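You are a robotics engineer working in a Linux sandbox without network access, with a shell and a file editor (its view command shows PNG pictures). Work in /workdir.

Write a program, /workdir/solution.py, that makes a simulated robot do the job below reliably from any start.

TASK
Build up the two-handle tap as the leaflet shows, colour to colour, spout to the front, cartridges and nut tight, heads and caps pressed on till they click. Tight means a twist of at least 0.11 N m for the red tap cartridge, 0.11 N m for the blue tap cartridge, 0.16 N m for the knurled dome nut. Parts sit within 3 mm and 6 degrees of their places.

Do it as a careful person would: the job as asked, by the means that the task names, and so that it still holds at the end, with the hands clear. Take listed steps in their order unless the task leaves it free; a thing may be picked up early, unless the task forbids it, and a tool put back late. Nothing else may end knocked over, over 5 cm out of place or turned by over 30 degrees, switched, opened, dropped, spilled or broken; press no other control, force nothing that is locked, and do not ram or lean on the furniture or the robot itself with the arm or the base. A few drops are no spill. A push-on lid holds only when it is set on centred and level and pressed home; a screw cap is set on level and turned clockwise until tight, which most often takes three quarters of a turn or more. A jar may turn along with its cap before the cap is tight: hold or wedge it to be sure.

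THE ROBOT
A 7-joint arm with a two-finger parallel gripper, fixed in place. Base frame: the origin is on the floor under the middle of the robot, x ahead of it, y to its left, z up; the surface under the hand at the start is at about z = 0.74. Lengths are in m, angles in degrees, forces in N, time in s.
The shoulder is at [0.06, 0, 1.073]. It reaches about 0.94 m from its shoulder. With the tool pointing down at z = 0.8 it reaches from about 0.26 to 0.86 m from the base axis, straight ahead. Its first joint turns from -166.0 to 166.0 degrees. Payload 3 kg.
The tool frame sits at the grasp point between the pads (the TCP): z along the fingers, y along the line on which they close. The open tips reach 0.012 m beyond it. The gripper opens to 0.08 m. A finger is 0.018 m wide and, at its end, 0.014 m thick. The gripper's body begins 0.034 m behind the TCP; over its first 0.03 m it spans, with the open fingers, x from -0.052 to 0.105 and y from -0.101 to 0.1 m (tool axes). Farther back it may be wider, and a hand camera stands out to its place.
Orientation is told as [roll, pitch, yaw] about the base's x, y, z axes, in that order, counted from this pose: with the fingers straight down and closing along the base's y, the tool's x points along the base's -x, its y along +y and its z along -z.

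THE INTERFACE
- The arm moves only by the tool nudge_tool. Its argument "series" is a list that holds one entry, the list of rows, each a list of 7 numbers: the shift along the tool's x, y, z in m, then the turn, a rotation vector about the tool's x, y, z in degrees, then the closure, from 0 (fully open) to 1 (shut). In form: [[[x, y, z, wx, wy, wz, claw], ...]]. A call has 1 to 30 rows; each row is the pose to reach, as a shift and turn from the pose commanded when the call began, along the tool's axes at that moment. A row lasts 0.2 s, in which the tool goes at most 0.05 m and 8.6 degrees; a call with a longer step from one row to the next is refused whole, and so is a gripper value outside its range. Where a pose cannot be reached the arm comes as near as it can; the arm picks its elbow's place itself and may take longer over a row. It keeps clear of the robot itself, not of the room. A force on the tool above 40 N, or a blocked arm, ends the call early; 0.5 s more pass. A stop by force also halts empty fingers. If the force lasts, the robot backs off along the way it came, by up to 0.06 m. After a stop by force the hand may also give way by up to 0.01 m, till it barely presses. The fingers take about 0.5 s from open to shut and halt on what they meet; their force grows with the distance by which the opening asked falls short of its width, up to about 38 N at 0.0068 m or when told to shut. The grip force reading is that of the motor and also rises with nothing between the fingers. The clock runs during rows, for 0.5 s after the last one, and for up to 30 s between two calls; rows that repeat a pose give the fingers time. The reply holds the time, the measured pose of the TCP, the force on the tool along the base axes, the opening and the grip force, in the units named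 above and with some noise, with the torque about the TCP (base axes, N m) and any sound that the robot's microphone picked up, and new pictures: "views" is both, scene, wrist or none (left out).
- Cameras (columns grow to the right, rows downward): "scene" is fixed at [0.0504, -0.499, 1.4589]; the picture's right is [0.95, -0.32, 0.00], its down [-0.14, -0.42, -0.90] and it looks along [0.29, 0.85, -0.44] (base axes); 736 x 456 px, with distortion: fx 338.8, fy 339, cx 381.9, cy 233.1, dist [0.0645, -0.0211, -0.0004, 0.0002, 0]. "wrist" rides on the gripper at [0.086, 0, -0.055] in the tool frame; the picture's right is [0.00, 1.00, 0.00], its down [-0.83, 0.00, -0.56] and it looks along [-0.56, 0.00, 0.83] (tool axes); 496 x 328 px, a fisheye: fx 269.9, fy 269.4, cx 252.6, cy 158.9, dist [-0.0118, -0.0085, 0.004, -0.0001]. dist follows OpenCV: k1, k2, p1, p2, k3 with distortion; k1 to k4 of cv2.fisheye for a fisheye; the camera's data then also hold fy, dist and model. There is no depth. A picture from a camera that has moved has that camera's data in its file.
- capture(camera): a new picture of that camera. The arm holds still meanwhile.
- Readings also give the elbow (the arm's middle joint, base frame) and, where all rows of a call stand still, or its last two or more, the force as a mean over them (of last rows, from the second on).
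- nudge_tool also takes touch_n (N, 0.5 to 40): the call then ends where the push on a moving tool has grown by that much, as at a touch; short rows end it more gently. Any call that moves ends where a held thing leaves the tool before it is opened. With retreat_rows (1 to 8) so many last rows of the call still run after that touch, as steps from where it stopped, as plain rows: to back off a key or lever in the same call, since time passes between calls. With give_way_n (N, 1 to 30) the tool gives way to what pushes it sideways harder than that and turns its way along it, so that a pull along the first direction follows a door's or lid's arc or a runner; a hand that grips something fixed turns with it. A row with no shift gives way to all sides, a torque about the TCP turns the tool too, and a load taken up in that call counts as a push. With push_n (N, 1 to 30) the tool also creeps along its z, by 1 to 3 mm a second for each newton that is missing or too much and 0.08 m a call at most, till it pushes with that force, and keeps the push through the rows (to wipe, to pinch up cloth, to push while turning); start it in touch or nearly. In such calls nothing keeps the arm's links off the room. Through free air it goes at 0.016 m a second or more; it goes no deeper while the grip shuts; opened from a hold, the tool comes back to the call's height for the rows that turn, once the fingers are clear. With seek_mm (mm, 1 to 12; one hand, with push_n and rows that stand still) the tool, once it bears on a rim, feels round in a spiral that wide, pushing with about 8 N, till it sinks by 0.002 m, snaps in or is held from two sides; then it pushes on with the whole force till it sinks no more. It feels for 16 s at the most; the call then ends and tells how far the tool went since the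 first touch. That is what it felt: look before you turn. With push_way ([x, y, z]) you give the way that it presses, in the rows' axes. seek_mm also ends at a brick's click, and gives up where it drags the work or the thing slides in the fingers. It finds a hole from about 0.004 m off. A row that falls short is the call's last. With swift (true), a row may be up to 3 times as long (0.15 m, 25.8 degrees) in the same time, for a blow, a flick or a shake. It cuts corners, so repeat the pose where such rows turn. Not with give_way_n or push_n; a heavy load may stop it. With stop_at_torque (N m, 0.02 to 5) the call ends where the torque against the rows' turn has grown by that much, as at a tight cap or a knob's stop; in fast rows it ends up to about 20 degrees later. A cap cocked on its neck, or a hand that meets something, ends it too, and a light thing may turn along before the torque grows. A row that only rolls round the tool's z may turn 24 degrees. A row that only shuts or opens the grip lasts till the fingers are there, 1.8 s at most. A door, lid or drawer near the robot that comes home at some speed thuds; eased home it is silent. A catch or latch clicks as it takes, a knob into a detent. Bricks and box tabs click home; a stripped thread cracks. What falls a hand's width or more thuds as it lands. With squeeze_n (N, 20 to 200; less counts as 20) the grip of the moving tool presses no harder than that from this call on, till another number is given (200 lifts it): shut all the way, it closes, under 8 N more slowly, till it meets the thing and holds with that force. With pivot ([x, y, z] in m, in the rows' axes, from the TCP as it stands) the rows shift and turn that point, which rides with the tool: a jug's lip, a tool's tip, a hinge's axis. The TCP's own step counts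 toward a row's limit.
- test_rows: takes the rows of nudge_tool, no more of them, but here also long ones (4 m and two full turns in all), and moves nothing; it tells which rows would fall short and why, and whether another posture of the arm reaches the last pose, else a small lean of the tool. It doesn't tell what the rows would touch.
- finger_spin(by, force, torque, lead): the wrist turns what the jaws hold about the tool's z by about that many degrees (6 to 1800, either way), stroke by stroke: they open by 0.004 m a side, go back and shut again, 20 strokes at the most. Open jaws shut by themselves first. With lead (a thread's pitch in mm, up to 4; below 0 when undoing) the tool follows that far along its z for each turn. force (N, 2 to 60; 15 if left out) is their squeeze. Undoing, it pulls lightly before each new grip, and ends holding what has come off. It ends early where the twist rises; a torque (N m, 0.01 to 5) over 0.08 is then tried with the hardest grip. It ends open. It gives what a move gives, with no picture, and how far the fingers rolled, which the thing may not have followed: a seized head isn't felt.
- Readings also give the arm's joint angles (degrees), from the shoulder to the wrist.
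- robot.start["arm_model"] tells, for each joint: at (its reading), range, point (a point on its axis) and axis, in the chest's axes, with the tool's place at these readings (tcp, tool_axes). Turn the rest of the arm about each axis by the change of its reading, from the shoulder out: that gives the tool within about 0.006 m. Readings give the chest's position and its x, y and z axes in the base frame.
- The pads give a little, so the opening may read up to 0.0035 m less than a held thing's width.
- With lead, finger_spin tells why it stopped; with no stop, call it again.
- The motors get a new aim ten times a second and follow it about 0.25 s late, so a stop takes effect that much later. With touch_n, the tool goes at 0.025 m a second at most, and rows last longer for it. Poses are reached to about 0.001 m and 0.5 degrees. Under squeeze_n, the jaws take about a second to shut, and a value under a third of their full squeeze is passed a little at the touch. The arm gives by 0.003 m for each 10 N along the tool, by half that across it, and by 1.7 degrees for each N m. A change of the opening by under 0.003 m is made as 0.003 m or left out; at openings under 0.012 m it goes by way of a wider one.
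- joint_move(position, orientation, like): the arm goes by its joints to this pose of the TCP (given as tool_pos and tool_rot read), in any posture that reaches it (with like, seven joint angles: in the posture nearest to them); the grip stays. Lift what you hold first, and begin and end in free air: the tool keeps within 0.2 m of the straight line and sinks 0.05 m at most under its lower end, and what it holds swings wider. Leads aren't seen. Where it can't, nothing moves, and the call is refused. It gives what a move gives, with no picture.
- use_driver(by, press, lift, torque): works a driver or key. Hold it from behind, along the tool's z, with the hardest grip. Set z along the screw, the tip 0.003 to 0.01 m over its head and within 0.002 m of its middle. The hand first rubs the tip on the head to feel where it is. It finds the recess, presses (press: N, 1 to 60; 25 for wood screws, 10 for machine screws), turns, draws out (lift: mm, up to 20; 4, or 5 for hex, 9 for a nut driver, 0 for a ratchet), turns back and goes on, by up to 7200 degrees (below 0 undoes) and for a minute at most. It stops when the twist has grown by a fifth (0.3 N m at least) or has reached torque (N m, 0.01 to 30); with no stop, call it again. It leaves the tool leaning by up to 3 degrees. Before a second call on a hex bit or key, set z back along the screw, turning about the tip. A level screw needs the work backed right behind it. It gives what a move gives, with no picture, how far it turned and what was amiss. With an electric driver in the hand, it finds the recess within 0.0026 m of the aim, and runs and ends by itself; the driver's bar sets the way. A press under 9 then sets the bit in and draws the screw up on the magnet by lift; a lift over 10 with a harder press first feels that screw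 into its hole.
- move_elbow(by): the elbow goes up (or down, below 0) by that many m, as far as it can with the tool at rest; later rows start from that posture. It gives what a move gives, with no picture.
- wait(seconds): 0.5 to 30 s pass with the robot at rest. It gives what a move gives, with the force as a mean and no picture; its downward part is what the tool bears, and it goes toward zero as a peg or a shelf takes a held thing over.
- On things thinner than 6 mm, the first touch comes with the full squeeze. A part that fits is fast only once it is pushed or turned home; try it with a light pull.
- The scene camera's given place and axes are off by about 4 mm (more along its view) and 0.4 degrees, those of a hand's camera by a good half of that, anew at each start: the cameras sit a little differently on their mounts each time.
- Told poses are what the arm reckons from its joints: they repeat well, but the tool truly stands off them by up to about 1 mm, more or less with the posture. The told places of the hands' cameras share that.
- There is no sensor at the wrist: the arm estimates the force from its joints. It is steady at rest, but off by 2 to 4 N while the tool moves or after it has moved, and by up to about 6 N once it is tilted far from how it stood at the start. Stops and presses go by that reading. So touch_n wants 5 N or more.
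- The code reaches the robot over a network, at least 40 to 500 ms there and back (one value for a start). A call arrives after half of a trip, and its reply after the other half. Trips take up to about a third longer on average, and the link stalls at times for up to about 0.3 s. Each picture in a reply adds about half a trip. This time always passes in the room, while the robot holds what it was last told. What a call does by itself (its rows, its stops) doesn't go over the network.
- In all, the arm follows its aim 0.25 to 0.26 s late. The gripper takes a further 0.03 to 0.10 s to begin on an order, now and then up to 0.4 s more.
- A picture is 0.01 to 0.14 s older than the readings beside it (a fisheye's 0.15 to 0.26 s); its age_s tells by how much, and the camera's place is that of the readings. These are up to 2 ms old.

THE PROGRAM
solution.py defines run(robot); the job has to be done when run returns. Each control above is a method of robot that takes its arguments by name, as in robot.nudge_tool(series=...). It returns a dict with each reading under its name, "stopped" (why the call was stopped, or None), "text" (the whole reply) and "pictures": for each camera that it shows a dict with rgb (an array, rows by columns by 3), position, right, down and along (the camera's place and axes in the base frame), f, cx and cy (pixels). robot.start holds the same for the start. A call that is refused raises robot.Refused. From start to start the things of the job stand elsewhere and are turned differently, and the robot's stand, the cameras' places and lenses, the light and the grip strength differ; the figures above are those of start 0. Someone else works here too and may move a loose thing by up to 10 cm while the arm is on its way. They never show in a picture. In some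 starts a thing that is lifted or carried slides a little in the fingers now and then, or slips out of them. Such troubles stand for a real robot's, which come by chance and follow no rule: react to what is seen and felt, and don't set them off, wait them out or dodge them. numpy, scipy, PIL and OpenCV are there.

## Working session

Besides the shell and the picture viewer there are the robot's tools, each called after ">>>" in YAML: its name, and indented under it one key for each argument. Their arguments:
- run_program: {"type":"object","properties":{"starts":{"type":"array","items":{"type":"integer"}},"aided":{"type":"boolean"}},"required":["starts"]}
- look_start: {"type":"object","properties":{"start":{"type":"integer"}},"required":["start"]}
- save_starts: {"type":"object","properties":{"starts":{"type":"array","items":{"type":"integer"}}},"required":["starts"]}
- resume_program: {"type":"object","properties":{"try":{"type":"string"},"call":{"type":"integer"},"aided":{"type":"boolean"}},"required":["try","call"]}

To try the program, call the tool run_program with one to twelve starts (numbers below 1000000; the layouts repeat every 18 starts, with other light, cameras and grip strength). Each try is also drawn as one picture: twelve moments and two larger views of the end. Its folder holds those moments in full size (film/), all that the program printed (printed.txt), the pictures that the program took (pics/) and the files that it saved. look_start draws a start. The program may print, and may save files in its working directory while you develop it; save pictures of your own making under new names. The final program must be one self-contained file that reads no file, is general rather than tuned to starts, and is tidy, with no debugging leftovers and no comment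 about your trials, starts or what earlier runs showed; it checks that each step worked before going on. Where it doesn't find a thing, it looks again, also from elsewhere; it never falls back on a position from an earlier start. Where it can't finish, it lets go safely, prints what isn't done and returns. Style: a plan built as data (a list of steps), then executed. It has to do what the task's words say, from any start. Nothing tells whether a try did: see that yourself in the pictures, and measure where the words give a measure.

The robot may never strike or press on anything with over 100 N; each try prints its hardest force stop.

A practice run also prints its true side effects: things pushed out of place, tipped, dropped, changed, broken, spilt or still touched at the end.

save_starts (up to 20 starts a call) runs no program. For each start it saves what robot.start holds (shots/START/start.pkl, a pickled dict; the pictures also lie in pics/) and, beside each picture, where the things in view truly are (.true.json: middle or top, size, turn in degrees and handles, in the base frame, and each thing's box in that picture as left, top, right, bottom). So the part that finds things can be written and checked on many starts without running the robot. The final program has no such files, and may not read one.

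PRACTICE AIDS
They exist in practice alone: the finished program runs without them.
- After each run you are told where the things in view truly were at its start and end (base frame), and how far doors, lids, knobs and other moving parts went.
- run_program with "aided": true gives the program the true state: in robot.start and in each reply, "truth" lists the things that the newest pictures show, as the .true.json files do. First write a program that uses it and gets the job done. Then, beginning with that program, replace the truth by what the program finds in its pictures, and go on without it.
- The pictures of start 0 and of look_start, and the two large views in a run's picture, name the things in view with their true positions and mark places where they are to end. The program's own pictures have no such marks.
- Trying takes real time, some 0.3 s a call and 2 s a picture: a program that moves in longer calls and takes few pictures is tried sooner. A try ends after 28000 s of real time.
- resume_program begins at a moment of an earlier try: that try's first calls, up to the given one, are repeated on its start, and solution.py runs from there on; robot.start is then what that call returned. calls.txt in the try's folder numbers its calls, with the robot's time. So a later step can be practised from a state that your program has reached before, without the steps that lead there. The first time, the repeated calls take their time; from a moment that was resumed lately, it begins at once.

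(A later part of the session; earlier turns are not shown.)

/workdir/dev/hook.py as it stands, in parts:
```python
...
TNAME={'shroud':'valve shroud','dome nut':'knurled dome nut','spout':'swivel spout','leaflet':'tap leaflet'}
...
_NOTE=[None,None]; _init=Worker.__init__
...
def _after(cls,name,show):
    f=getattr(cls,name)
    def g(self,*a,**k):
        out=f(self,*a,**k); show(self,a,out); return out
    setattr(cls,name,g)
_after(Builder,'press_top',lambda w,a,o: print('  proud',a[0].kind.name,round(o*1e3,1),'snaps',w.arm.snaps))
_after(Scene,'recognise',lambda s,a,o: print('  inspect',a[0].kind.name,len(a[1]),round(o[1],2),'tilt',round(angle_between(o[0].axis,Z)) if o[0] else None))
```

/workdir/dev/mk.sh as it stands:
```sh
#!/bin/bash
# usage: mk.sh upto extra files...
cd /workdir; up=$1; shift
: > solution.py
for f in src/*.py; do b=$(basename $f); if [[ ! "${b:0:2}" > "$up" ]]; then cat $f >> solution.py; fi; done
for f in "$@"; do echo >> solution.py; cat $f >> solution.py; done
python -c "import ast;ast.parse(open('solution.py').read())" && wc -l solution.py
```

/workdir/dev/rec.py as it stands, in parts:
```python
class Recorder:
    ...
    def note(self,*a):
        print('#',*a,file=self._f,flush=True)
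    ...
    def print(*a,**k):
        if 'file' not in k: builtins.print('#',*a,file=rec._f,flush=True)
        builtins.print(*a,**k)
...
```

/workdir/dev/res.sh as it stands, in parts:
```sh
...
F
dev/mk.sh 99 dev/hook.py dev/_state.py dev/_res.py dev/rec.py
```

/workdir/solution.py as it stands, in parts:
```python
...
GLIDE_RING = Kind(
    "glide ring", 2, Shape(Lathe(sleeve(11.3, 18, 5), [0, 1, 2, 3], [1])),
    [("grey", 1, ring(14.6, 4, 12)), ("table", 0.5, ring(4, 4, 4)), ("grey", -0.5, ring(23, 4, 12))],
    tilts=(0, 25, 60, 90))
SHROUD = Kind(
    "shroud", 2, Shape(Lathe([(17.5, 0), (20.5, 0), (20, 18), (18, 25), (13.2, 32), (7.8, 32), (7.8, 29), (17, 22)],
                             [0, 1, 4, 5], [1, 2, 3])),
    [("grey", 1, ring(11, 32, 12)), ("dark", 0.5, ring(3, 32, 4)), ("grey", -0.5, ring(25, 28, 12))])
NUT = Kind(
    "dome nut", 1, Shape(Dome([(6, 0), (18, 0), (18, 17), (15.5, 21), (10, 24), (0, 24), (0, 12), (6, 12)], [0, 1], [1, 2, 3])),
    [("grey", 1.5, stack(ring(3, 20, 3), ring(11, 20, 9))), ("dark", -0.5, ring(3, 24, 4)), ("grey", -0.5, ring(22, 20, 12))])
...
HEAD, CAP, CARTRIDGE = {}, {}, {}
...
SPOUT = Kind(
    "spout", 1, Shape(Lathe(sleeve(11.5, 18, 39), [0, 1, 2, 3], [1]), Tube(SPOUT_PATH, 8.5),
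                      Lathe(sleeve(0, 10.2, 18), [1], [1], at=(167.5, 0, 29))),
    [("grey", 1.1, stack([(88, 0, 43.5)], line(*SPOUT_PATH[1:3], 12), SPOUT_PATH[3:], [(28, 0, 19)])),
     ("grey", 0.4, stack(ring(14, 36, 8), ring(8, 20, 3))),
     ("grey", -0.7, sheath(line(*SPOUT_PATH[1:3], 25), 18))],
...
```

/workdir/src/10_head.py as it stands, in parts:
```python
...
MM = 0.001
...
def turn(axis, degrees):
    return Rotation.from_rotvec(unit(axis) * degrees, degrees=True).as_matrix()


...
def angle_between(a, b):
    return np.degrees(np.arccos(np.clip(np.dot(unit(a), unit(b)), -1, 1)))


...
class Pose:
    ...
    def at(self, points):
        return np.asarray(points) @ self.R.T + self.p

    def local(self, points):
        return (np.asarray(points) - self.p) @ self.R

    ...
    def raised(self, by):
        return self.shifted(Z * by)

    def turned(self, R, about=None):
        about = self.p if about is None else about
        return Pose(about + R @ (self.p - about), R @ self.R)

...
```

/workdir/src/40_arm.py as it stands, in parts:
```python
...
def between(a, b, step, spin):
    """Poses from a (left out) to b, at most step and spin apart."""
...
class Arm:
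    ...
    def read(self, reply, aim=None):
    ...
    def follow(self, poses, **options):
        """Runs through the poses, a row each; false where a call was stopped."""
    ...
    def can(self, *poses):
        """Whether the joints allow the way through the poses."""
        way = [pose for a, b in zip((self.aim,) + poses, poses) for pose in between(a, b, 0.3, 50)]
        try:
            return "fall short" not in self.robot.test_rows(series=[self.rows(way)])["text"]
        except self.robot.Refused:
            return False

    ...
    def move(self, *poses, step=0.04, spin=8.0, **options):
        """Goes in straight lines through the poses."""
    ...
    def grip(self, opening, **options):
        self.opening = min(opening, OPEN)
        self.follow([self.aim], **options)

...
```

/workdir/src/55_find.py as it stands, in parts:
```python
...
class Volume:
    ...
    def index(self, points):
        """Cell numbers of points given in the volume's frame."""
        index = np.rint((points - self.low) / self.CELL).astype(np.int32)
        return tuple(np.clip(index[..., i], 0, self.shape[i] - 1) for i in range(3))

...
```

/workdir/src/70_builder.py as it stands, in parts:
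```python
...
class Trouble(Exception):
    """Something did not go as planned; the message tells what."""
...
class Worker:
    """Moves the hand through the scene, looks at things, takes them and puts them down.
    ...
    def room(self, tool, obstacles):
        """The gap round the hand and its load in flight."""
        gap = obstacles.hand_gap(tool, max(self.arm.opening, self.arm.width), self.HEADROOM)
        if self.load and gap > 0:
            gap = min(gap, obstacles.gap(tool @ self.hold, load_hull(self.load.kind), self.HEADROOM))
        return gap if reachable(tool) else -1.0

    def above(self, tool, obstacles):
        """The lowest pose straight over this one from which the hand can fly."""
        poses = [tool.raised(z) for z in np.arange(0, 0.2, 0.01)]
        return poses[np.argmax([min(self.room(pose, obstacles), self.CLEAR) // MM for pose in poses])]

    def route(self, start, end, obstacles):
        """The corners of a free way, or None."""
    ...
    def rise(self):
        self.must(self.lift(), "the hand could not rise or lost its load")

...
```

```bash
cd /workdir; python - <<'E'
s=open('dev/hook.py').read()
i=s.index("_after(Scene,'recognise'")
s=s[:i]+'''def _seen(s,a,o):
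    tr=_NOTE[0]._last.get('truth') or []; tr=tr['things'] if isinstance(tr,dict) else tr; k=a[0].kind; m=o[0].at(k.middle)
    t=min((t for t in tr if t['name']==TNAME.get(k.name,k.name)),key=lambda t:np.linalg.norm(t['centre']-m),default=None)
    tilt=round(angle_between(o[0].axis,Z)); bad=t and (abs(t['tilt']-tilt)>12 or np.linalg.norm(t['centre']-m)>0.006) and o[1]>0.3 and k is not SPOUT and not (k is GLIDE_RING and t['tilt']>170)
    line=f"  inspect {k.name} n{len(a[1])} {o[1]:.2f} tilt {tilt} at {(s.tap.local(m)*1e3).round()}"+(f" true {t['tilt']} off {np.linalg.norm(t['centre']-m)*1e3:.0f}" if t else '')+' WRONG'*bool(bad)
    print(line) if bad else _NOTE[0].note(line)
_after(Scene,'recognise',_seen)
'''
s=s.replace("print('  proud',","_NOTE[0].note('  proud',")
open('dev/hook.py','w').write(s)
E
cat > dev/chaos.py <<'E'
_dice=np.random.default_rng(); _dropped={}
_approach=Worker.approach
def _chaos(self,goal,opening=None):
    k=self.load and self.load.kind
    if k and _dropped.get(k,0)<k.count and goal.p[2]>0.80:
        _dropped[k]=_dropped.get(k,0)+1
        if _dice.random()<(0.55 if k in (SHROUD,NUT,*HEAD.values(),*CAP.values()) else 0.12):
            arm,obstacles=self.arm,self.scene.obstacles([self.load]); self.rise()
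            corners=self.route(arm.aim,self.above(goal,obstacles),obstacles)
            if corners:
                way=[p for a,b in zip([arm.aim]+corners,corners) for p in between(a,b,0.02,8)]
                arm.follow(way[:_dice.integers(1,len(way)+1)])
                for _ in range(6):
                    t=arm.aim.turned(turn(arm.aim.R[:,1],_dice.uniform(-40,40)))
                    if self.room(t.raised(0.01),obstacles)>0.005 and arm.can(t.raised(0.01)): arm.move(t.raised(0.01)); break
                print('DROP',k.name,'call',arm.robot._n,(self.scene.tap.local(arm.tool.p)*1e3).round())
                arm.grip(arm.width+6*MM); arm.follow([arm.aim]*3)
                raise Trouble('dropped')
    return _approach(self,goal,opening)
Worker.approach=_chaos
E
dev/mk.sh 99 dev/hook.py dev/chaos.py dev/rec.py
```

```text
2165 solution.py
```

>>> run_program:
  starts: [5,12,13,14,15,17,2,3]
  aided: true

```text
start 5: the program ran to its end; ended at 3765 s after 2405 calls; force stops 1, the hardest at 40 N; side effects: none; picture: runs/049_start5/film.png
truly, at the start (base frame, m): base ring middle [0.323, 0.216, 0.744], turned 33.0 degrees; valve shroud middle [0.321, 0.379, 0.756], turned 77.0 degrees; base ring middle [0.505, 0.202, 0.744], turned 140.0 degrees; valve shroud middle [0.242, 0.298, 0.756], turned -73.0 degrees; glide ring middle [0.513, 0.046, 0.742], turned -17.0 degrees; glide ring middle [0.557, -0.007, 0.742], turned 96.0 degrees; swivel spout middle [0.679, -0.058, 0.794], turned -29.0 degrees; red tap cartridge middle [0.49, 0.351, 0.75], turned 38.0 degrees; red tap head middle [0.437, 0.067, 0.754], turned -49.0 degrees; red index cap middle [0.413, 0.277, 0.747], turned 60.0 degrees; blue tap cartridge middle [0.403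, 0.431, 0.77], turned -45.0 degrees; blue tap head middle [0.406, 0.129, 0.754], turned -53.0 degrees; blue index cap middle [0.395, 0.202, 0.747], turned -88.0 degrees; knurled dome nut middle [0.619, 0.075, 0.752], turned -45.0 degrees
truly, at the end (base frame, m): base ring middle [0.647, 0.167, 0.788], turned -7.0 degrees; valve shroud middle [0.519, 0.294, 0.808], turned 99.0 degrees; base ring middle [0.52, 0.294, 0.788], turned 178.0 degrees; valve shroud middle [0.646, 0.166, 0.808], turned -81.0 degrees; glide ring middle [0.583, 0.23, 0.832], turned -156.0 degrees; swivel spout middle [0.527, 0.173, 0.828], turned -45.0 degrees; red tap head middle [0.52, 0.293, 0.84], turned -71.0 degrees; red index cap middle [0.232, 0.37, 0.747], turned 58.0 degrees; blue tap cartridge middle [0.647, 0.166, 0.813], turned -138.0 degrees; blue tap head middle [0.594, 0.309, 0.769], turned 163.0 degrees; blue index cap middle [0.395, 0.202, 0.747], turned -88.0 degrees; knurled dome nut middle [0.583, 0.23, 0.846], turned -36.0 degrees; tap leaflet middle [0.702, 0.354, 0.873], turned -46.0 degrees; valve block middle [0.424, 0.41, 0.748], turned -45.0 degrees; spout rest middle [0.681, -0.054, 0.763], turned -29.0 degrees
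valve shroud call 1200 [ 1.69 -0.91 -3.25] -4 w 0.0396
  SLID valve shroud call 1202 [  5.6    1.08 -33.42] -81 w 0.0392
  SLID glide ring call 1269 [-0.45  0.23 -1.49] 5 w 0.0344
  SLID knurled dome nut call 1398 [-0.28  0.89 -3.59] 0 w 0.0348
Setback: the blue head is not where it was.
DROP blue head call 1570 [ 89.  -0. 160.]
  SLID blue tap head call 1571 [ 17.08 136.32 137.88] 43 w 0.0496
Setback: dropped.
  SLID blue tap head call 1573 [  3.07 137.1  118.11] 42 w 0.0
  inspect blue head n4 0.38 tilt 91 at [-38.  68.  24.] true 75 off 12 WRONG
  inspect blue head n4 0.36 tilt 180 at [-398. -121.   14.] true 75 off 397 WRONG
  inspect blue head n4 0.33 tilt 118 at [-480. -123.   26.] true 75 off 470 WRONG
  inspect blue head n3 0.31 tilt 0 at [-398. -122.   14.] true 75 off 396 WRONG
  inspect blue head n3 0.33 tilt 180 at [-398. -123.   14.] true 75 off 397 WRONG
  inspect blue head n2 0.37 tilt 104 at [-400. -125.   27.] true 75 off 400 WRONG
  inspect blue head n2 0.32 tilt 180 at [-398. -124.   14.] true 75 off 397 WRONG
Setback: no blue head is in sight.
  inspect blue head n4 0.34 tilt 180 at [-400. -121.   14.] true 75 off 398 WRONG
  inspect blue head n4 0.31 tilt 0 at [-397. -123.   14.] true 75 off 396 WRONG
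  inspect blue head n4 0.30 tilt 115 at [-482. -124.   26.] true 75 off 473 WRONG
  inspect blue head n3 0.33 tilt 180 at [-398. -124.   14.] true 75 off 397 WRONG
Setback: no blue head is in sight.
  inspect blue head n4 0.38 tilt 100 at [-39.  70.  23.] true 75 off 14 WRONG
  inspect blue head n4 0.35 tilt 27 at [-50.  65.  21.] true 75 off 10 WRONG
Setback: the blue head can't be gripped where it lies.
  inspect blue head n4 0.36 tilt 101 at [-41.  71.  22.] true 75 off 13 WRONG
  inspect blue head n4 0.34 tilt 180 at [-399. -121.   14.] true 75 off 397 WRONG
  inspect blue head n4 0.31 tilt 0 at [-397. -124.   14.] true 75 off 397 WRONG
  inspect blue head n4 0.30 tilt 180 at [-399. -129.   14.] true 75 off 400 WRONG
  inspect blue head n3 0.33 tilt 180 at [-398. -124.   14.] true 75 off 397 WRONG
  inspect blue head n2 0.34 tilt 180 at [-427.  -89.   14.] true 75 off 409 WRONG
  inspect blue head n2 0.32 tilt 180 at [-398. -124.   14.] true 75 off 398 WRONG
Setback: no blue head is in sight.
  inspect blue head n4 0.38 tilt 96 at [-39.  70.  22.] true 75 off 14 WRONG
Setback: the blue head can't be gripped where it lies.
Giving up, as a step went wrong 7 times. Not done:
  click on: blue head
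  click on: red cap
  click on: blue cap

start 12: the program ran to its end; ended at 1752 s after 1279 calls; force stops 0; side effects: none; picture: runs/049_start12/film.png
truly, at the start (base frame, m): base ring middle [0.219, 0.299, 0.744], turned 134.0 degrees; valve shroud middle [0.446, 0.531, 0.756], turned -173.0 degrees; base ring middle [0.362, 0.457, 0.744], turned -6.0 degrees; valve shroud middle [0.288, 0.256, 0.756], turned 178.0 degrees; glide ring middle [0.526, 0.051, 0.742], turned 136.0 degrees; glide ring middle [0.566, 0.001, 0.742], turned 44.0 degrees; swivel spout middle [0.725, -0.02, 0.768], turned 43.0 degrees; red tap cartridge middle [0.445, 0.388, 0.75], turned -126.0 degrees; red tap head middle [0.42, 0.11, 0.754], turned -153.0 degrees; red index cap middle [0.451, 0.246, 0.747], turned -70.0 degrees; blue tap cartridge middle [0.387, 0.346, 0.77], turned -74.0 degrees; blue tap head middle [0.351, 0.151, 0.754], turned 5.0 degrees; blue index cap middle [0.498, 0.195, 0.747], turned -49.0 degrees; knurled dome nut middle [0.55, 0.134, 0.752], turned 6.0 degrees
truly, at the end (base frame, m): base ring middle [0.647, 0.166, 0.788], turned 44.0 degrees; valve shroud middle [0.421, 0.665, 0.761], turned -171.0 degrees; base ring middle [0.52, 0.294, 0.788], turned -45.0 degrees; valve shroud middle [0.265, 0.228, 0.761], turned 92.0 degrees; glide ring middle [0.526, 0.051, 0.742], turned 136.0 degrees; glide ring middle [0.566, 0.001, 0.742], turned 44.0 degrees; swivel spout middle [0.725, -0.02, 0.768], turned 43.0 degrees; red tap cartridge middle [0.52, 0.293, 0.813], turned 180.0 degrees; red tap head middle [0.42, 0.11, 0.754], turned -153.0 degrees; red index cap middle [0.451, 0.246, 0.747], turned -70.0 degrees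; blue tap cartridge middle [0.647, 0.166, 0.813], turned -137.0 degrees; blue tap head middle [0.351, 0.145, 0.754], turned 8.0 degrees; blue index cap middle [0.498, 0.195, 0.747], turned -49.0 degrees; knurled dome nut middle [0.55, 0.134, 0.752], turned 6.0 degrees; tap leaflet middle [0.71, 0.337, 0.873], turned -45.0 degrees; valve block middle [0.395, 0.318, 0.748], turned -74.0 degrees
Setback: the hand could not rise or lost its load.
  SLID red tap cartridge call 238 [ 0.46 -0.28 -4.74] 0 w 0.0
Setback: the hand could not rise or lost its load.
  SLID red tap cartridge call 348 [ 4.37 -1.52  1.12] 0 w 0.0
DROP shroud call 621 [-170. -111.  141.]
  SLID valve shroud call 622 [ 14.4  105.18 145.71] 68 w 0.0458
  SLID valve shroud call 623 [-23.41  92.09 121.13] 104 w 0.0458
Setback: dropped.
  SLID valve shroud call 624 [  6.64  64.98 111.36] 104 w 0.0
DROP shroud call 703 [-311.  116.  117.]
  SLID valve shroud call 704 [-120.42  -53.63   90.37] 95 w 0.0464
  SLID valve shroud call 705 [-124.29  -55.04   90.31] 89 w 0.0464
Setback: dropped.
  SLID valve shroud call 706 [-124.51  -55.04   65.31] 89 w 0.0
Setback: the shroud can't be gripped where it lies.
  inspect shroud n2 0.34 tilt 95 at [-426.  199.   21.] true 90 off 7 WRONG
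Setback: the shroud can't be gripped where it lies.
  inspect shroud n2 0.37 tilt 96 at [-426.  196.   17.] true 90 off 6 WRONG
Setback: the shroud can't be brought to a good place.
Setback: the shroud can't be gripped where it lies.
Setback: the shroud can't be gripped where it lies.
Giving up, as a step went wrong 7 times. Not done:
  lay: shroud
  lay: shroud
  lay: glide ring
  clear front: spout
  lay: spout
  square spout: spout
  lay: glide ring
  screw on: dome nut
  square spout: spout
  click on: red head
  click on: blue head
  click on: red cap
  click on: blue cap

start 13: the program ran to its end; ended at 2613 s after 2027 calls; force stops 0; side effects: none; picture: runs/049_start13/film.png
truly, at the start (base frame, m): base ring middle [0.056, 0.489, 0.744], turned 86.0 degrees; valve shroud middle [0.126, 0.397, 0.756], turned -134.0 degrees; base ring middle [0.146, 0.499, 0.744], turned -15.0 degrees; valve shroud middle [0.094, 0.722, 0.756], turned -68.0 degrees; glide ring middle [0.493, 0.358, 0.742], turned 100.0 degrees; glide ring middle [0.416, 0.439, 0.742], turned 136.0 degrees; swivel spout middle [0.575, 0.478, 0.77], turned 25.0 degrees; red tap cartridge middle [0.175, 0.58, 0.75], turned 81.0 degrees; red tap head middle [0.337, 0.401, 0.754], turned -179.0 degrees; red index cap middle [0.265, 0.49, 0.747], turned 22.0 degrees; blue tap cartridge middle [0.08, 0.59, 0.77], turned 0.0 degrees; blue tap head middle [0.231, 0.405, 0.754], turned 36.0 degrees; blue index cap middle [0.356, 0.479, 0.747], turned 9.0 degrees; knurled dome nut middle [0.496, 0.48, 0.752], turned -5.0 degrees; vent tube middle [-0.057, 0.542, 0.784], turned 0.0 degrees; yellow teat cover middle [-0.05, 0.45, 0.762], turned 0.0 degrees
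truly, at the end (base frame, m): base ring middle [0.439, 0.576, 0.788], turned -54.0 degrees; valve shroud middle [0.259, 0.576, 0.808], turned -110.0 degrees; base ring middle [0.259, 0.575, 0.788], turned 25.0 degrees; glide ring middle [0.493, 0.358, 0.742], turned 100.0 degrees; glide ring middle [0.416, 0.439, 0.742], turned 136.0 degrees; swivel spout middle [0.575, 0.478, 0.77], turned 25.0 degrees; red tap cartridge middle [0.26, 0.575, 0.813], turned -179.0 degrees; red tap head middle [0.337, 0.401, 0.754], turned -179.0 degrees; red index cap middle [0.265, 0.49, 0.747], turned 22.0 degrees; blue tap cartridge middle [0.44, 0.575, 0.813], turned -93.0 degrees; blue tap head middle [0.231, 0.405, 0.754], turned 36.0 degrees; blue index cap middle [0.356, 0.479, 0.747], turned 9.0 degrees; knurled dome nut middle [0.496, 0.48, 0.752], turned -5.0 degrees; tap leaflet middle [0.35, 0.739, 0.873], turned 0.0 degrees; valve block middle [0.107, 0.592, 0.748], turned 1.0 degrees; spout rest middle [0.584, 0.5, 0.763], turned -13.0 degrees
DROP shroud call 394 [-225. -177.  118.]
  SLID valve shroud call 395 [ 58.05  -1.88 107.6 ] -11 w 0.0462
Setback: dropped.
  SLID valve shroud call 397 [62.89 -1.81 83.08] -11 w 0.0
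DROP shroud call 469 [-254.  148.  165.]
  SLID valve shroud call 470 [ 24.99   1.2  154.83] 161 w 0.0462
Setback: dropped.
  SLID valve shroud call 472 [  9.36   1.27 135.31] 161 w 0.0
  SLID valve shroud call 558 [0.27 0.42 1.39] -1 w 0.0392
  inspect shroud n2 0.33 tilt 180 at [-525.  -45.   16.] true 180 off 399 WRONG
  inspect shroud n2 0.34 tilt 25 at [-405. -128.   26.] true 0 off 342 WRONG
Setback: no shroud is in sight.
  inspect shroud n2 0.37 tilt 24 at [-483. -123.   30.] true 180 off 409 WRONG
Setback: no shroud is in sight.
  inspect shroud n4 0.30 tilt 97 at [-396. -127.   17.] true 0 off 335 WRONG
  inspect shroud n2 0.32 tilt 21 at [-489. -129.   23.] true 180 off 417 WRONG
Setback: no shroud is in sight.
  inspect shroud n2 0.33 tilt 21 at [-489. -130.   23.] true 180 off 417 WRONG
Setback: no shroud is in sight.
  inspect shroud n2 0.35 tilt 94 at [-393. -116.   20.] true 0 off 328 WRONG
Setback: no shroud is in sight.
  inspect shroud n2 0.34 tilt 24 at [-402. -125.   30.] true 0 off 338 WRONG
  inspect shroud n2 0.30 tilt 30 at [-523.   14.   26.] true 180 off 373 WRONG
Setback: no shroud is in sight.
  inspect shroud n2 0.34 tilt 17 at [-489. -129.   24.] true 180 off 418 WRONG
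Setback: no shroud is in sight.
Giving up, as a step went wrong 7 times. Not done:
  lay: shroud
  lay: glide ring
  clear front: spout
  lay: spout
  square spout: spout
  lay: glide ring
  screw on: dome nut
  square spout: spout
  click on: red head
  click on: blue head
  click on: red cap
  click on: blue cap

start 14: the program ran to its end; ended at 1891 s after 1370 calls; force stops 0; side effects: none; picture: runs/049_start14/film.png
truly, at the start (base frame, m): base ring middle [0.435, 0.408, 0.744], turned -45.0 degrees; valve shroud middle [0.415, 0.322, 0.756], turned -60.0 degrees; base ring middle [0.53, 0.602, 0.744], turned 28.0 degrees; valve shroud middle [0.278, 0.385, 0.756], turned -172.0 degrees; glide ring middle [0.903, 0.111, 0.742], turned 131.0 degrees; glide ring middle [0.678, 0.116, 0.742], turned -61.0 degrees; swivel spout middle [0.694, 0.096, 0.755], turned -126.0 degrees; red tap cartridge middle [0.535, 0.438, 0.75], turned -134.0 degrees; red tap head middle [0.522, 0.159, 0.754], turned 19.0 degrees; red index cap middle [0.516, 0.288, 0.747], turned -57.0 degrees; blue tap cartridge middle [0.445, 0.532, 0.77], turned -36.0 degrees; blue tap head middle [0.461, 0.243, 0.754], turned -35.0 degrees; blue index cap middle [0.59, 0.244, 0.747], turned 33.0 degrees; knurled dome nut middle [0.628, 0.146, 0.752], turned -86.0 degrees; green teat cover middle [0.226, 0.438, 0.762], turned -45.0 degrees; vent tube middle [0.343, 0.565, 0.784], turned -45.0 degrees
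truly, at the end (base frame, m): base ring middle [0.591, 0.365, 0.788], turned -35.0 degrees; valve shroud middle [0.59, 0.364, 0.808], turned -61.0 degrees; base ring middle [0.718, 0.237, 0.788], turned 48.0 degrees; valve shroud middle [0.718, 0.237, 0.808], turned 168.0 degrees; swivel spout middle [0.597, 0.243, 0.828], turned -45.0 degrees; red tap cartridge middle [0.59, 0.364, 0.813], turned 153.0 degrees; red tap head middle [0.313, 0.518, 0.762], turned 144.0 degrees; red index cap middle [0.547, 0.076, 0.747], turned -71.0 degrees; blue tap cartridge middle [0.718, 0.237, 0.813], turned -131.0 degrees; blue tap head middle [0.461, 0.243, 0.754], turned -35.0 degrees; blue index cap middle [0.357, 0.428, 0.747], turned 118.0 degrees; knurled dome nut middle [0.654, 0.301, 0.846], turned -138.0 degrees; tap leaflet middle [0.77, 0.416, 0.873], turned -45.0 degrees; valve block middle [0.47, 0.515, 0.748], turned -36.0 degrees; spout rest middle [0.762, 0.071, 0.763], turned -44.0 degrees
  SLID glide ring call 348 [-0.49  0.39 -0.49] 4 w 0.035
DROP glide ring call 580 [-55. -21. 138.]
  SLID glide ring call 581 [-31.22 -55.64  75.82] -9 w 0.0405
Setback: dropped.
  SLID glide ring call 583 [-27.44 -55.68  51.11] -9 w 0.0
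DROP red head call 771 [-140.  -82.  138.]
  SLID red tap head call 772 [-35.62  91.84 115.87] 82 w 0.0496
  SLID red tap head call 773 [-70.24 305.46 120.11] 82 w 0.0496
Setback: dropped.
  SLID red tap head call 774 [-65.15 250.85  94.31] 82 w 0.0
  inspect red head n4 0.31 tilt 0 at [-249.    5.   30.] true 90 off 172 WRONG
Setback: the red head can't be gripped where it lies.
Setback: the red head can't be gripped where it lies.
Setback: the red head can't be gripped where it lies.
Setback: the red head can't be gripped where it lies.
Setback: the red head can't be gripped where it lies.
Setback: the red head can't be gripped where it lies.
Giving up, as a step went wrong 7 times. Not done:
  click on: red head
  click on: blue head
  click on: red cap
  click on: blue cap

start 15: the program ran to its end; ended at 2112 s after 1550 calls; force stops 0; side effects: none; picture: runs/049_start15/film.png
truly, at the start (base frame, m): base ring middle [0.63, 0.582, 0.744], turned 49.0 degrees; valve shroud middle [0.364, 0.394, 0.756], turned 162.0 degrees; base ring middle [0.484, 0.352, 0.744], turned -57.0 degrees; valve shroud middle [0.56, 0.613, 0.756], turned 10.0 degrees; glide ring middle [0.405, 0.305, 0.742], turned 179.0 degrees; glide ring middle [0.749, 0.119, 0.742], turned 52.0 degrees; swivel spout middle [0.818, 0.013, 0.771], turned -165.0 degrees; red tap cartridge middle [0.594, 0.419, 0.75], turned 175.0 degrees; red tap head middle [0.688, 0.174, 0.754], turned 96.0 degrees; red index cap middle [0.532, 0.259, 0.747], turned -43.0 degrees; blue tap cartridge middle [0.542, 0.503, 0.77], turned -45.0 degrees; blue tap head middle [0.571, 0.141, 0.754], turned -80.0 degrees; blue index cap middle [0.582, 0.267, 0.747], turned -32.0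 degrees; knurled dome nut middle [0.643, 0.112, 0.752], turned 6.0 degrees; blue teat cover middle [0.241, 0.495, 0.762], turned -45.0 degrees; green bottle collar middle [0.164, 0.571, 0.752], turned -45.0 degrees
truly, at the end (base frame, m): base ring middle [0.789, 0.237, 0.788], turned 109.0 degrees; valve shroud middle [0.789, 0.237, 0.808], turned -178.0 degrees; base ring middle [0.661, 0.365, 0.788], turned -17.0 degrees; valve shroud middle [0.661, 0.364, 0.808], turned -56.0 degrees; glide ring middle [0.725, 0.3, 0.787], turned 158.0 degrees; glide ring middle [0.725, 0.3, 0.832], turned 19.0 degrees; swivel spout middle [0.668, 0.243, 0.828], turned -45.0 degrees; red tap head middle [0.661, 0.364, 0.84], turned 131.0 degrees; red index cap middle [0.648, 0.264, 0.747], turned 76.0 degrees; blue tap head middle [0.788, 0.237, 0.84], turned 55.0 degrees; blue index cap middle [0.683, 0.032, 0.747], turned -67.0 degrees; knurled dome nut middle [0.725, 0.3, 0.846], turned -33.0 degrees; valve block middle [0.563, 0.482, 0.748], turned -45.0 degrees; green teat cover middle [0.297, 0.438, 0.762], turned -45.0 degrees
DROP shroud call 344 [-278. -152.  112.]
  SLID valve shroud call 345 [-16.01 -14.85 126.17] 54 w 0.0464
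  SLID valve shroud call 346 [  1.43 -40.19 110.75] 54 w 0.0464
Setback: dropped.
  SLID valve shroud call 347 [-14.32 -40.01  91.32] 54 w 0.0
Setback: the shroud can't be gripped where it lies.
DROP blue head call 958 [ 40. -29. 160.]
  SLID blue tap head call 959 [134.16   4.36 163.6 ] 170 w 0.0494
Setback: dropped.
  SLID blue tap head call 961 [138.25   4.45 138.94] 170 w 0.0008
  SLID blue tap head call 1088 [ 0.61  0.55 -1.54] -4 w 0.0432
  SLID blue tap head call 1090 [  0.26   0.09 -26.64] -79 w 0.0424
DROP red cap call 1159 [-102. -110.  159.]
  SLID red index cap call 1160 [-48.26 -57.62 140.46] 1 w 0.027
  SLID red index cap call 1161 [-47.37 -59.43 141.42] -3 w 0.027
Setback: dropped.
  SLID red index cap call 1162 [-48.46 -59.35 116.44] -3 w 0.0
Setback: the red cap can't be gripped where it lies.
Setback: the red cap can't be gripped where it lies.
Setback: the red cap can't be gripped where it lies.
Setback: the red cap can't be gripped where it lies.
Setback: the red cap can't be gripped where it lies.
Setback: the red cap can't be gripped where it lies.
Giving up, as a step went wrong 7 times. Not done:
  click on: red cap
  click on: blue cap

start 17: the program ran to its end; ended at 1255 s after 953 calls; force stops 0; side effects: none; picture: runs/049_start17/film.png
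truly, at the start (base frame, m): base ring middle [0.124, 0.488, 0.744], turned -61.0 degrees; valve shroud middle [0.025, 0.512, 0.756], turned 74.0 degrees; base ring middle [0.05, 0.797, 0.744], turned -115.0 degrees; valve shroud middle [0.146, 0.567, 0.756], turned 127.0 degrees; glide ring middle [0.457, 0.569, 0.742], turned 84.0 degrees; glide ring middle [0.469, 0.491, 0.742], turned 145.0 degrees; swivel spout middle [0.597, 0.611, 0.775], turned -65.0 degrees; red tap cartridge middle [0.186, 0.678, 0.75], turned 85.0 degrees; red tap head middle [0.327, 0.481, 0.754], turned 13.0 degrees; red index cap middle [0.235, 0.525, 0.747], turned -19.0 degrees; blue tap cartridge middle [0.08, 0.69, 0.77], turned 0.0 degrees; blue tap head middle [0.229, 0.462, 0.754], turned 62.0 degrees; blue index cap middle [0.276, 0.585, 0.747], turned -3.0 degrees; knurled dome nut middle [0.362, 0.57, 0.752], turned 54.0 degrees
truly, at the end (base frame, m): base ring middle [0.26, 0.675, 0.788], turned -50.0 degrees; valve shroud middle [0.13, 0.576, 0.756], turned 128.0 degrees; base ring middle [0.44, 0.676, 0.788], turned -65.0 degrees; valve shroud middle [0.26, 0.676, 0.825], turned 128.0 degrees; glide ring middle [0.457, 0.569, 0.742], turned 84.0 degrees; glide ring middle [0.469, 0.491, 0.742], turned 145.0 degrees; swivel spout middle [0.597, 0.611, 0.775], turned -65.0 degrees; red tap head middle [0.327, 0.481, 0.754], turned 13.0 degrees; red index cap middle [0.235, 0.525, 0.747], turned -19.0 degrees; blue tap cartridge middle [0.44, 0.675, 0.813], turned -89.0 degrees; blue tap head middle [0.229, 0.462, 0.754], turned 62.0 degrees; blue index cap middle [0.276, 0.585, 0.747], turned -3.0 degrees; knurled dome nut middle [0.362, 0.57, 0.752], turned 54.0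 degrees; valve block middle [0.11, 0.69, 0.748], turned 0.0 degrees; green teat cover middle [-0.05, 0.47, 0.762], turned 0.0 degrees; yellow teat cover middle [-0.05, 0.55, 0.762], turned 0.0 degrees
  SLID red tap cartridge call 240 [-0.59 -0.42  0.2 ] 0 w 0.0129
DROP shroud call 320 [-90.   0. 149.]
  SLID valve shroud call 321 [31.85 -1.16 48.2 ] -7 w 0.0462
Setback: dropped.
  SLID valve shroud call 323 [19.05 -1.2  26.72] -7 w 0.0
DROP shroud call 405 [-293. -141.  110.]
  SLID valve shroud call 406 [42.06 -0.06 80.  ] 175 w 0.0466
Setback: dropped.
  SLID valve shroud call 408 [37.87  0.02 55.45] 175 w 0.0
  SLID valve shroud call 560 [ 1.34  0.32 -2.07] -4 w 0.0393
  SLID valve shroud call 562 [  5.25  -0.27 -33.65] -87 w 0.0389
  SLID valve shroud call 599 [ 0.21 -0.25 -2.86] 1 w 0.0401
Setback: the hand met something on its way down.
  SLID valve shroud call 600 [-1.12 -0.43  1.45] 24 w 0.0401
  SLID valve shroud call 601 [ -0.36   0.53 -27.06] 0 w 0.0401
Setback: the hand met something on its way down.
  SLID valve shroud call 688 [-0.58 -1.08  2.53] 23 w 0.0401
  SLID valve shroud call 689 [  0.63   0.08 -25.95] 1 w 0.0401
Setback: the hand met something on its way down.
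  SLID valve shroud call 773 [-0.74  0.56  2.44] 23 w 0.0393
  SLID valve shroud call 774 [ -0.8   -0.12 -25.86] 1 w 0.0393
Setback: the hand met something on its way down.
  SLID valve shroud call 858 [-0.05 -0.89  1.84] 23 w 0.0393
  SLID valve shroud call 859 [  0.22  -0.27 -25.36] 0 w 0.0393
  SLID valve shroud call 863 [ -0.35   0.18 -28.86] 0 w 0.0394
Setback: the hand met something on its way down.
Giving up, as a step went wrong 7 times. Not done:
  lay: shroud
  lay: shroud
  lay: glide ring
  clear front: spout
  lay: spout
  square spout: spout
  lay: glide ring
  screw on: dome nut
  square spout: spout
  click on: red head
  click on: blue head
  click on: red cap
  click on: blue cap
  SLID valve shroud call 943 [-0.91 -0.29  1.84] 23 w 0.0393
  SLID valve shroud call 944 [ -0.2   -0.21 -26.06] 0 w 0.0393

start 2: the program ran to its end; ended at 3850 s after 2441 calls; force stops 1, the hardest at 40 N; side effects: tp head cold on the floor; picture: runs/049_start2/film.png
truly, at the start (base frame, m): base ring middle [0.024, 0.403, 0.744], turned -63.0 degrees; valve shroud middle [0.062, 0.485, 0.756], turned -15.0 degrees; base ring middle [0.068, 0.587, 0.744], turned -74.0 degrees; valve shroud middle [-0.013, 0.553, 0.756], turned 121.0 degrees; glide ring middle [0.415, 0.448, 0.742], turned -93.0 degrees; glide ring middle [0.242, 0.501, 0.742], turned 89.0 degrees; swivel spout middle [0.599, 0.603, 0.775], turned 25.0 degrees; red tap cartridge middle [0.144, 0.633, 0.75], turned 62.0 degrees; red tap head middle [0.272, 0.43, 0.754], turned -24.0 degrees; red index cap middle [0.158, 0.53, 0.747], turned 22.0 degrees; blue tap cartridge middle [-0.011, 0.665, 0.77], turned 5.0 degrees; blue tap head middle [0.132, 0.404, 0.754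], turned 34.0 degrees; blue index cap middle [0.298, 0.49, 0.747], turned 16.0 degrees; knurled dome nut middle [0.473, 0.514, 0.752], turned -17.0 degrees; tap leaflet middle [0.313, 0.785, 0.873], turned 0.0 degrees; valve block middle [0.019, 0.667, 0.748], turned 5.0 degrees
truly, at the end (base frame, m): base ring middle [0.39, 0.625, 0.788], turned 32.0 degrees; valve shroud middle [0.39, 0.625, 0.808], turned -124.0 degrees; base ring middle [0.21, 0.625, 0.788], turned -94.0 degrees; valve shroud middle [0.21, 0.625, 0.808], turned 62.0 degrees; glide ring middle [0.3, 0.625, 0.787], turned -82.0 degrees; glide ring middle [0.3, 0.625, 0.832], turned -121.0 degrees; swivel spout middle [0.3, 0.545, 0.828], turned 0.0 degrees; red tap head middle [0.21, 0.625, 0.84], turned -54.0 degrees; red index cap middle [0.158, 0.53, 0.747], turned 22.0 degrees; blue tap cartridge middle [0.39, 0.625, 0.813], turned -95.0 degrees; blue index cap middle [0.5, 0.406, 0.747], turned -14.0 degrees; knurled dome nut middle [0.3, 0.625, 0.846], turned -58.0 degrees; tap leaflet middle [0.313, 0.785, 0.873], turned 0.0 degrees; valve block middle [0.019, 0.667, 0.748], turned 4.0 degrees
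DROP base ring call 83 [-201. -133.   96.]
  SLID base ring call 84 [-11.99 -16.79  83.92] -23 w 0.055
Setback: dropped.
  SLID base ring call 86 [ -2.32 -16.84  61.95] -24 w 0.0
Setback: the hand could not rise or lost its load.
  SLID red tap cartridge call 340 [13.17  1.94  9.54] 0 w 0.0
DROP shroud call 574 [-173.  -76.  140.]
  SLID valve shroud call 575 [-37.65   6.23 146.69] 60 w 0.0453
  SLID valve shroud call 576 [ 26.3  -40.65 121.51] 66 w 0.0453
Setback: dropped.
  SLID valve shroud call 577 [ 11.75 -40.66 101.18] 66 w 0.0
  SLID glide ring call 827 [-0.38 -0.15 -0.2 ] 4 w 0.0347
  SLID swivel spout call 924 [ 3.4  -4.84  6.47] -3 w 0.0345
  SLID swivel spout call 925 [ 4.94 -4.56  3.57] 1 w 0.0347
DROP glide ring call 954 [-130.  -33.  154.]
  SLID glide ring call 955 [  22.69 -133.24   93.4 ] -16 w 0.0412
Setback: dropped.
  SLID glide ring call 957 [  15.82 -133.06   69.26] -16 w 0.0
DROP blue head call 1174 [-110. -171.  188.]
  SLID blue tap head call 1175 [ 30.09  31.33 909.13] 7 w 0.0495
Setback: dropped.
Setback: no blue head is in sight.
Setback: no blue head is in sight.
Setback: no blue head is in sight.
Setback: no blue head is in sight.
Setback: no blue head is in sight.
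Setback: no blue head is in sight.
Giving up, as a step went wrong 7 times. Not done:
  click on: blue head
  click on: red cap
  click on: blue cap

start 3: the program ran to its end; ended at 19533 s after 11357 calls; force stops 0; side effects: tp head hot on the floor; picture: runs/049_start3/film.png
truly, at the start (base frame, m): base ring middle [0.379, 0.54, 0.744], turned 1.0 degrees; valve shroud middle [0.185, 0.508, 0.756], turned -49.0 degrees; base ring middle [0.213, 0.597, 0.744], turned -166.0 degrees; valve shroud middle [0.283, 0.516, 0.756], turned 123.0 degrees; glide ring middle [0.532, 0.372, 0.742], turned 162.0 degrees; glide ring middle [0.58, 0.283, 0.742], turned -115.0 degrees; swivel spout middle [0.783, 0.308, 0.794], turned -46.0 degrees; red tap cartridge middle [0.39, 0.641, 0.77], turned -47.0 degrees; red tap head middle [0.357, 0.341, 0.754], turned -34.0 degrees; red index cap middle [0.41, 0.451, 0.747], turned -97.0 degrees; blue tap cartridge middle [0.349, 0.685, 0.77], turned -47.0 degrees; blue tap head middle [0.309, 0.434, 0.754], turned -49.0 degrees; blue index cap middle [0.384, 0.41, 0.747], turned 53.0 degrees; knurled dome nut middle [0.684, 0.324, 0.752], turned -25.0 degrees
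truly, at the end (base frame, m): base ring middle [0.485, 0.541, 0.788], turned 41.0 degrees; valve shroud middle [0.485, 0.541, 0.808], turned -112.0 degrees; base ring middle [0.612, 0.414, 0.788], turned 147.0 degrees; valve shroud middle [0.612, 0.413, 0.808], turned 60.0 degrees; glide ring middle [0.548, 0.477, 0.832], turned 165.0 degrees; swivel spout middle [0.491, 0.42, 0.828], turned -45.0 degrees; red tap cartridge middle [0.484, 0.541, 0.813], turned -76.0 degrees; red index cap middle [0.351, 0.506, 0.747], turned -102.0 degrees; blue tap cartridge middle [0.612, 0.414, 0.813], turned -73.0 degrees; blue tap head middle [0.293, 0.433, 0.754], turned -27.0 degrees; blue index cap middle [0.251, 0.548, 0.747], turned 67.0 degrees; knurled dome nut middle [0.548, 0.477, 0.846], turned -92.0 degrees; tap leaflet middle [0.654, 0.602, 0.873], turned -44.0 degrees
 [-430.   63.   14.] true 0 off 826 WRONG
  inspect red head n1 0.45 tilt 111 at [122. 271.  23.] true 0 off 781 WRONG
  inspect red head n3 0.33 tilt 180 at [-475. -127.   14.] true 0 off 891 WRONG
  inspect red head n4 0.37 tilt 0 at [-396. -126.   14.] true 0 off 859 WRONG
  inspect red head n2 0.36 tilt 0 at [-429.   63.   14.] true 0 off 826 WRONG
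  inspect red head n1 0.47 tilt 110 at [121. 275.  23.] true 0 off 782 WRONG
  inspect red head n3 0.34 tilt 180 at [-475. -127.   14.] true 0 off 891 WRONG
  inspect red head n4 0.36 tilt 0 at [-396. -126.   14.] true 0 off 859 WRONG
  inspect red head n3 0.30 tilt 0 at [-398. -124.   14.] true 0 off 859 WRONG
  inspect red head n2 0.35 tilt 0 at [-430.   64.   14.] true 0 off 826 WRONG
  inspect red head n1 0.44 tilt 110 at [123. 275.  24.] true 0 off 782 WRONG
  inspect red head n3 0.33 tilt 180 at [-475. -127.   14.] true 0 off 891 WRONG
  inspect red head n4 0.36 tilt 0 at [-396. -125.   14.] true 0 off 859 WRONG
  inspect red head n3 0.31 tilt 0 at [-397. -124.   14.] true 0 off 859 WRONG
  inspect red head n2 0.36 tilt 0 at [-430.   64.   14.] true 0 off 826 WRONG
  inspect red head n1 0.47 tilt 119 at [122. 273.  24.] true 0 off 782 WRONG
  inspect red head n4 0.30 tilt 180 at [-476. -129.   14.] true 0 off 893 WRONG
  inspect red head n4 0.36 tilt 0 at [-396. -126.   14.] true 0 off 859 WRONG
  inspect red head n2 0.35 tilt 0 at [-430.   63.   14.] true 0 off 826 WRONG
  inspect red head n2 0.33 tilt 0 at [-541.   43.   14.] true 0 off 882 WRONG
  inspect red head n1 0.46 tilt 110 at [121. 275.  23.] true 0 off 781 WRONG
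  inspect red head n3 0.34 tilt 180 at [-475. -127.   14.] true 0 off 891 WRONG
  inspect red head n4 0.36 tilt 0 at [-396. -125.   14.] true 0 off 859 WRONG
  inspect red head n2 0.35 tilt 0 at [-429.   63.   14.] true 0 off 826 WRONG
  inspect red head n1 0.50 tilt 118 at [122. 276.  24.] true 0 off 782 WRONG
  inspect red head n3 0.34 tilt 180 at [-475. -127.   14.] true 0 off 891 WRONG
  inspect red head n4 0.36 tilt 0 at [-396. -126.   14.] true 0 off 859 WRONG
  inspect red head n3 0.30 tilt 0 at [-397. -124.   14.] true 0 off 859 WRONG
  inspect red head n2 0.36 tilt 0 at [-430.   63.   14.] true 0 off 826 WRONG
  inspect red head n1 0.49 tilt 119 at [122. 275.  22.] true 0 off 781 WRONG
Setback: the red head can't be brought to a good place.
Giving up, as a step went wrong 7 times. Not done:
  click on: red head
  click on: blue head
  click on: red cap
  click on: blue cap
```

```bash
cd /workdir; ls runs | tail -9
```

```text
048_start27
049_start12
049_start13
049_start14
049_start15
049_start17
049_start2
049_start3
049_start5
```

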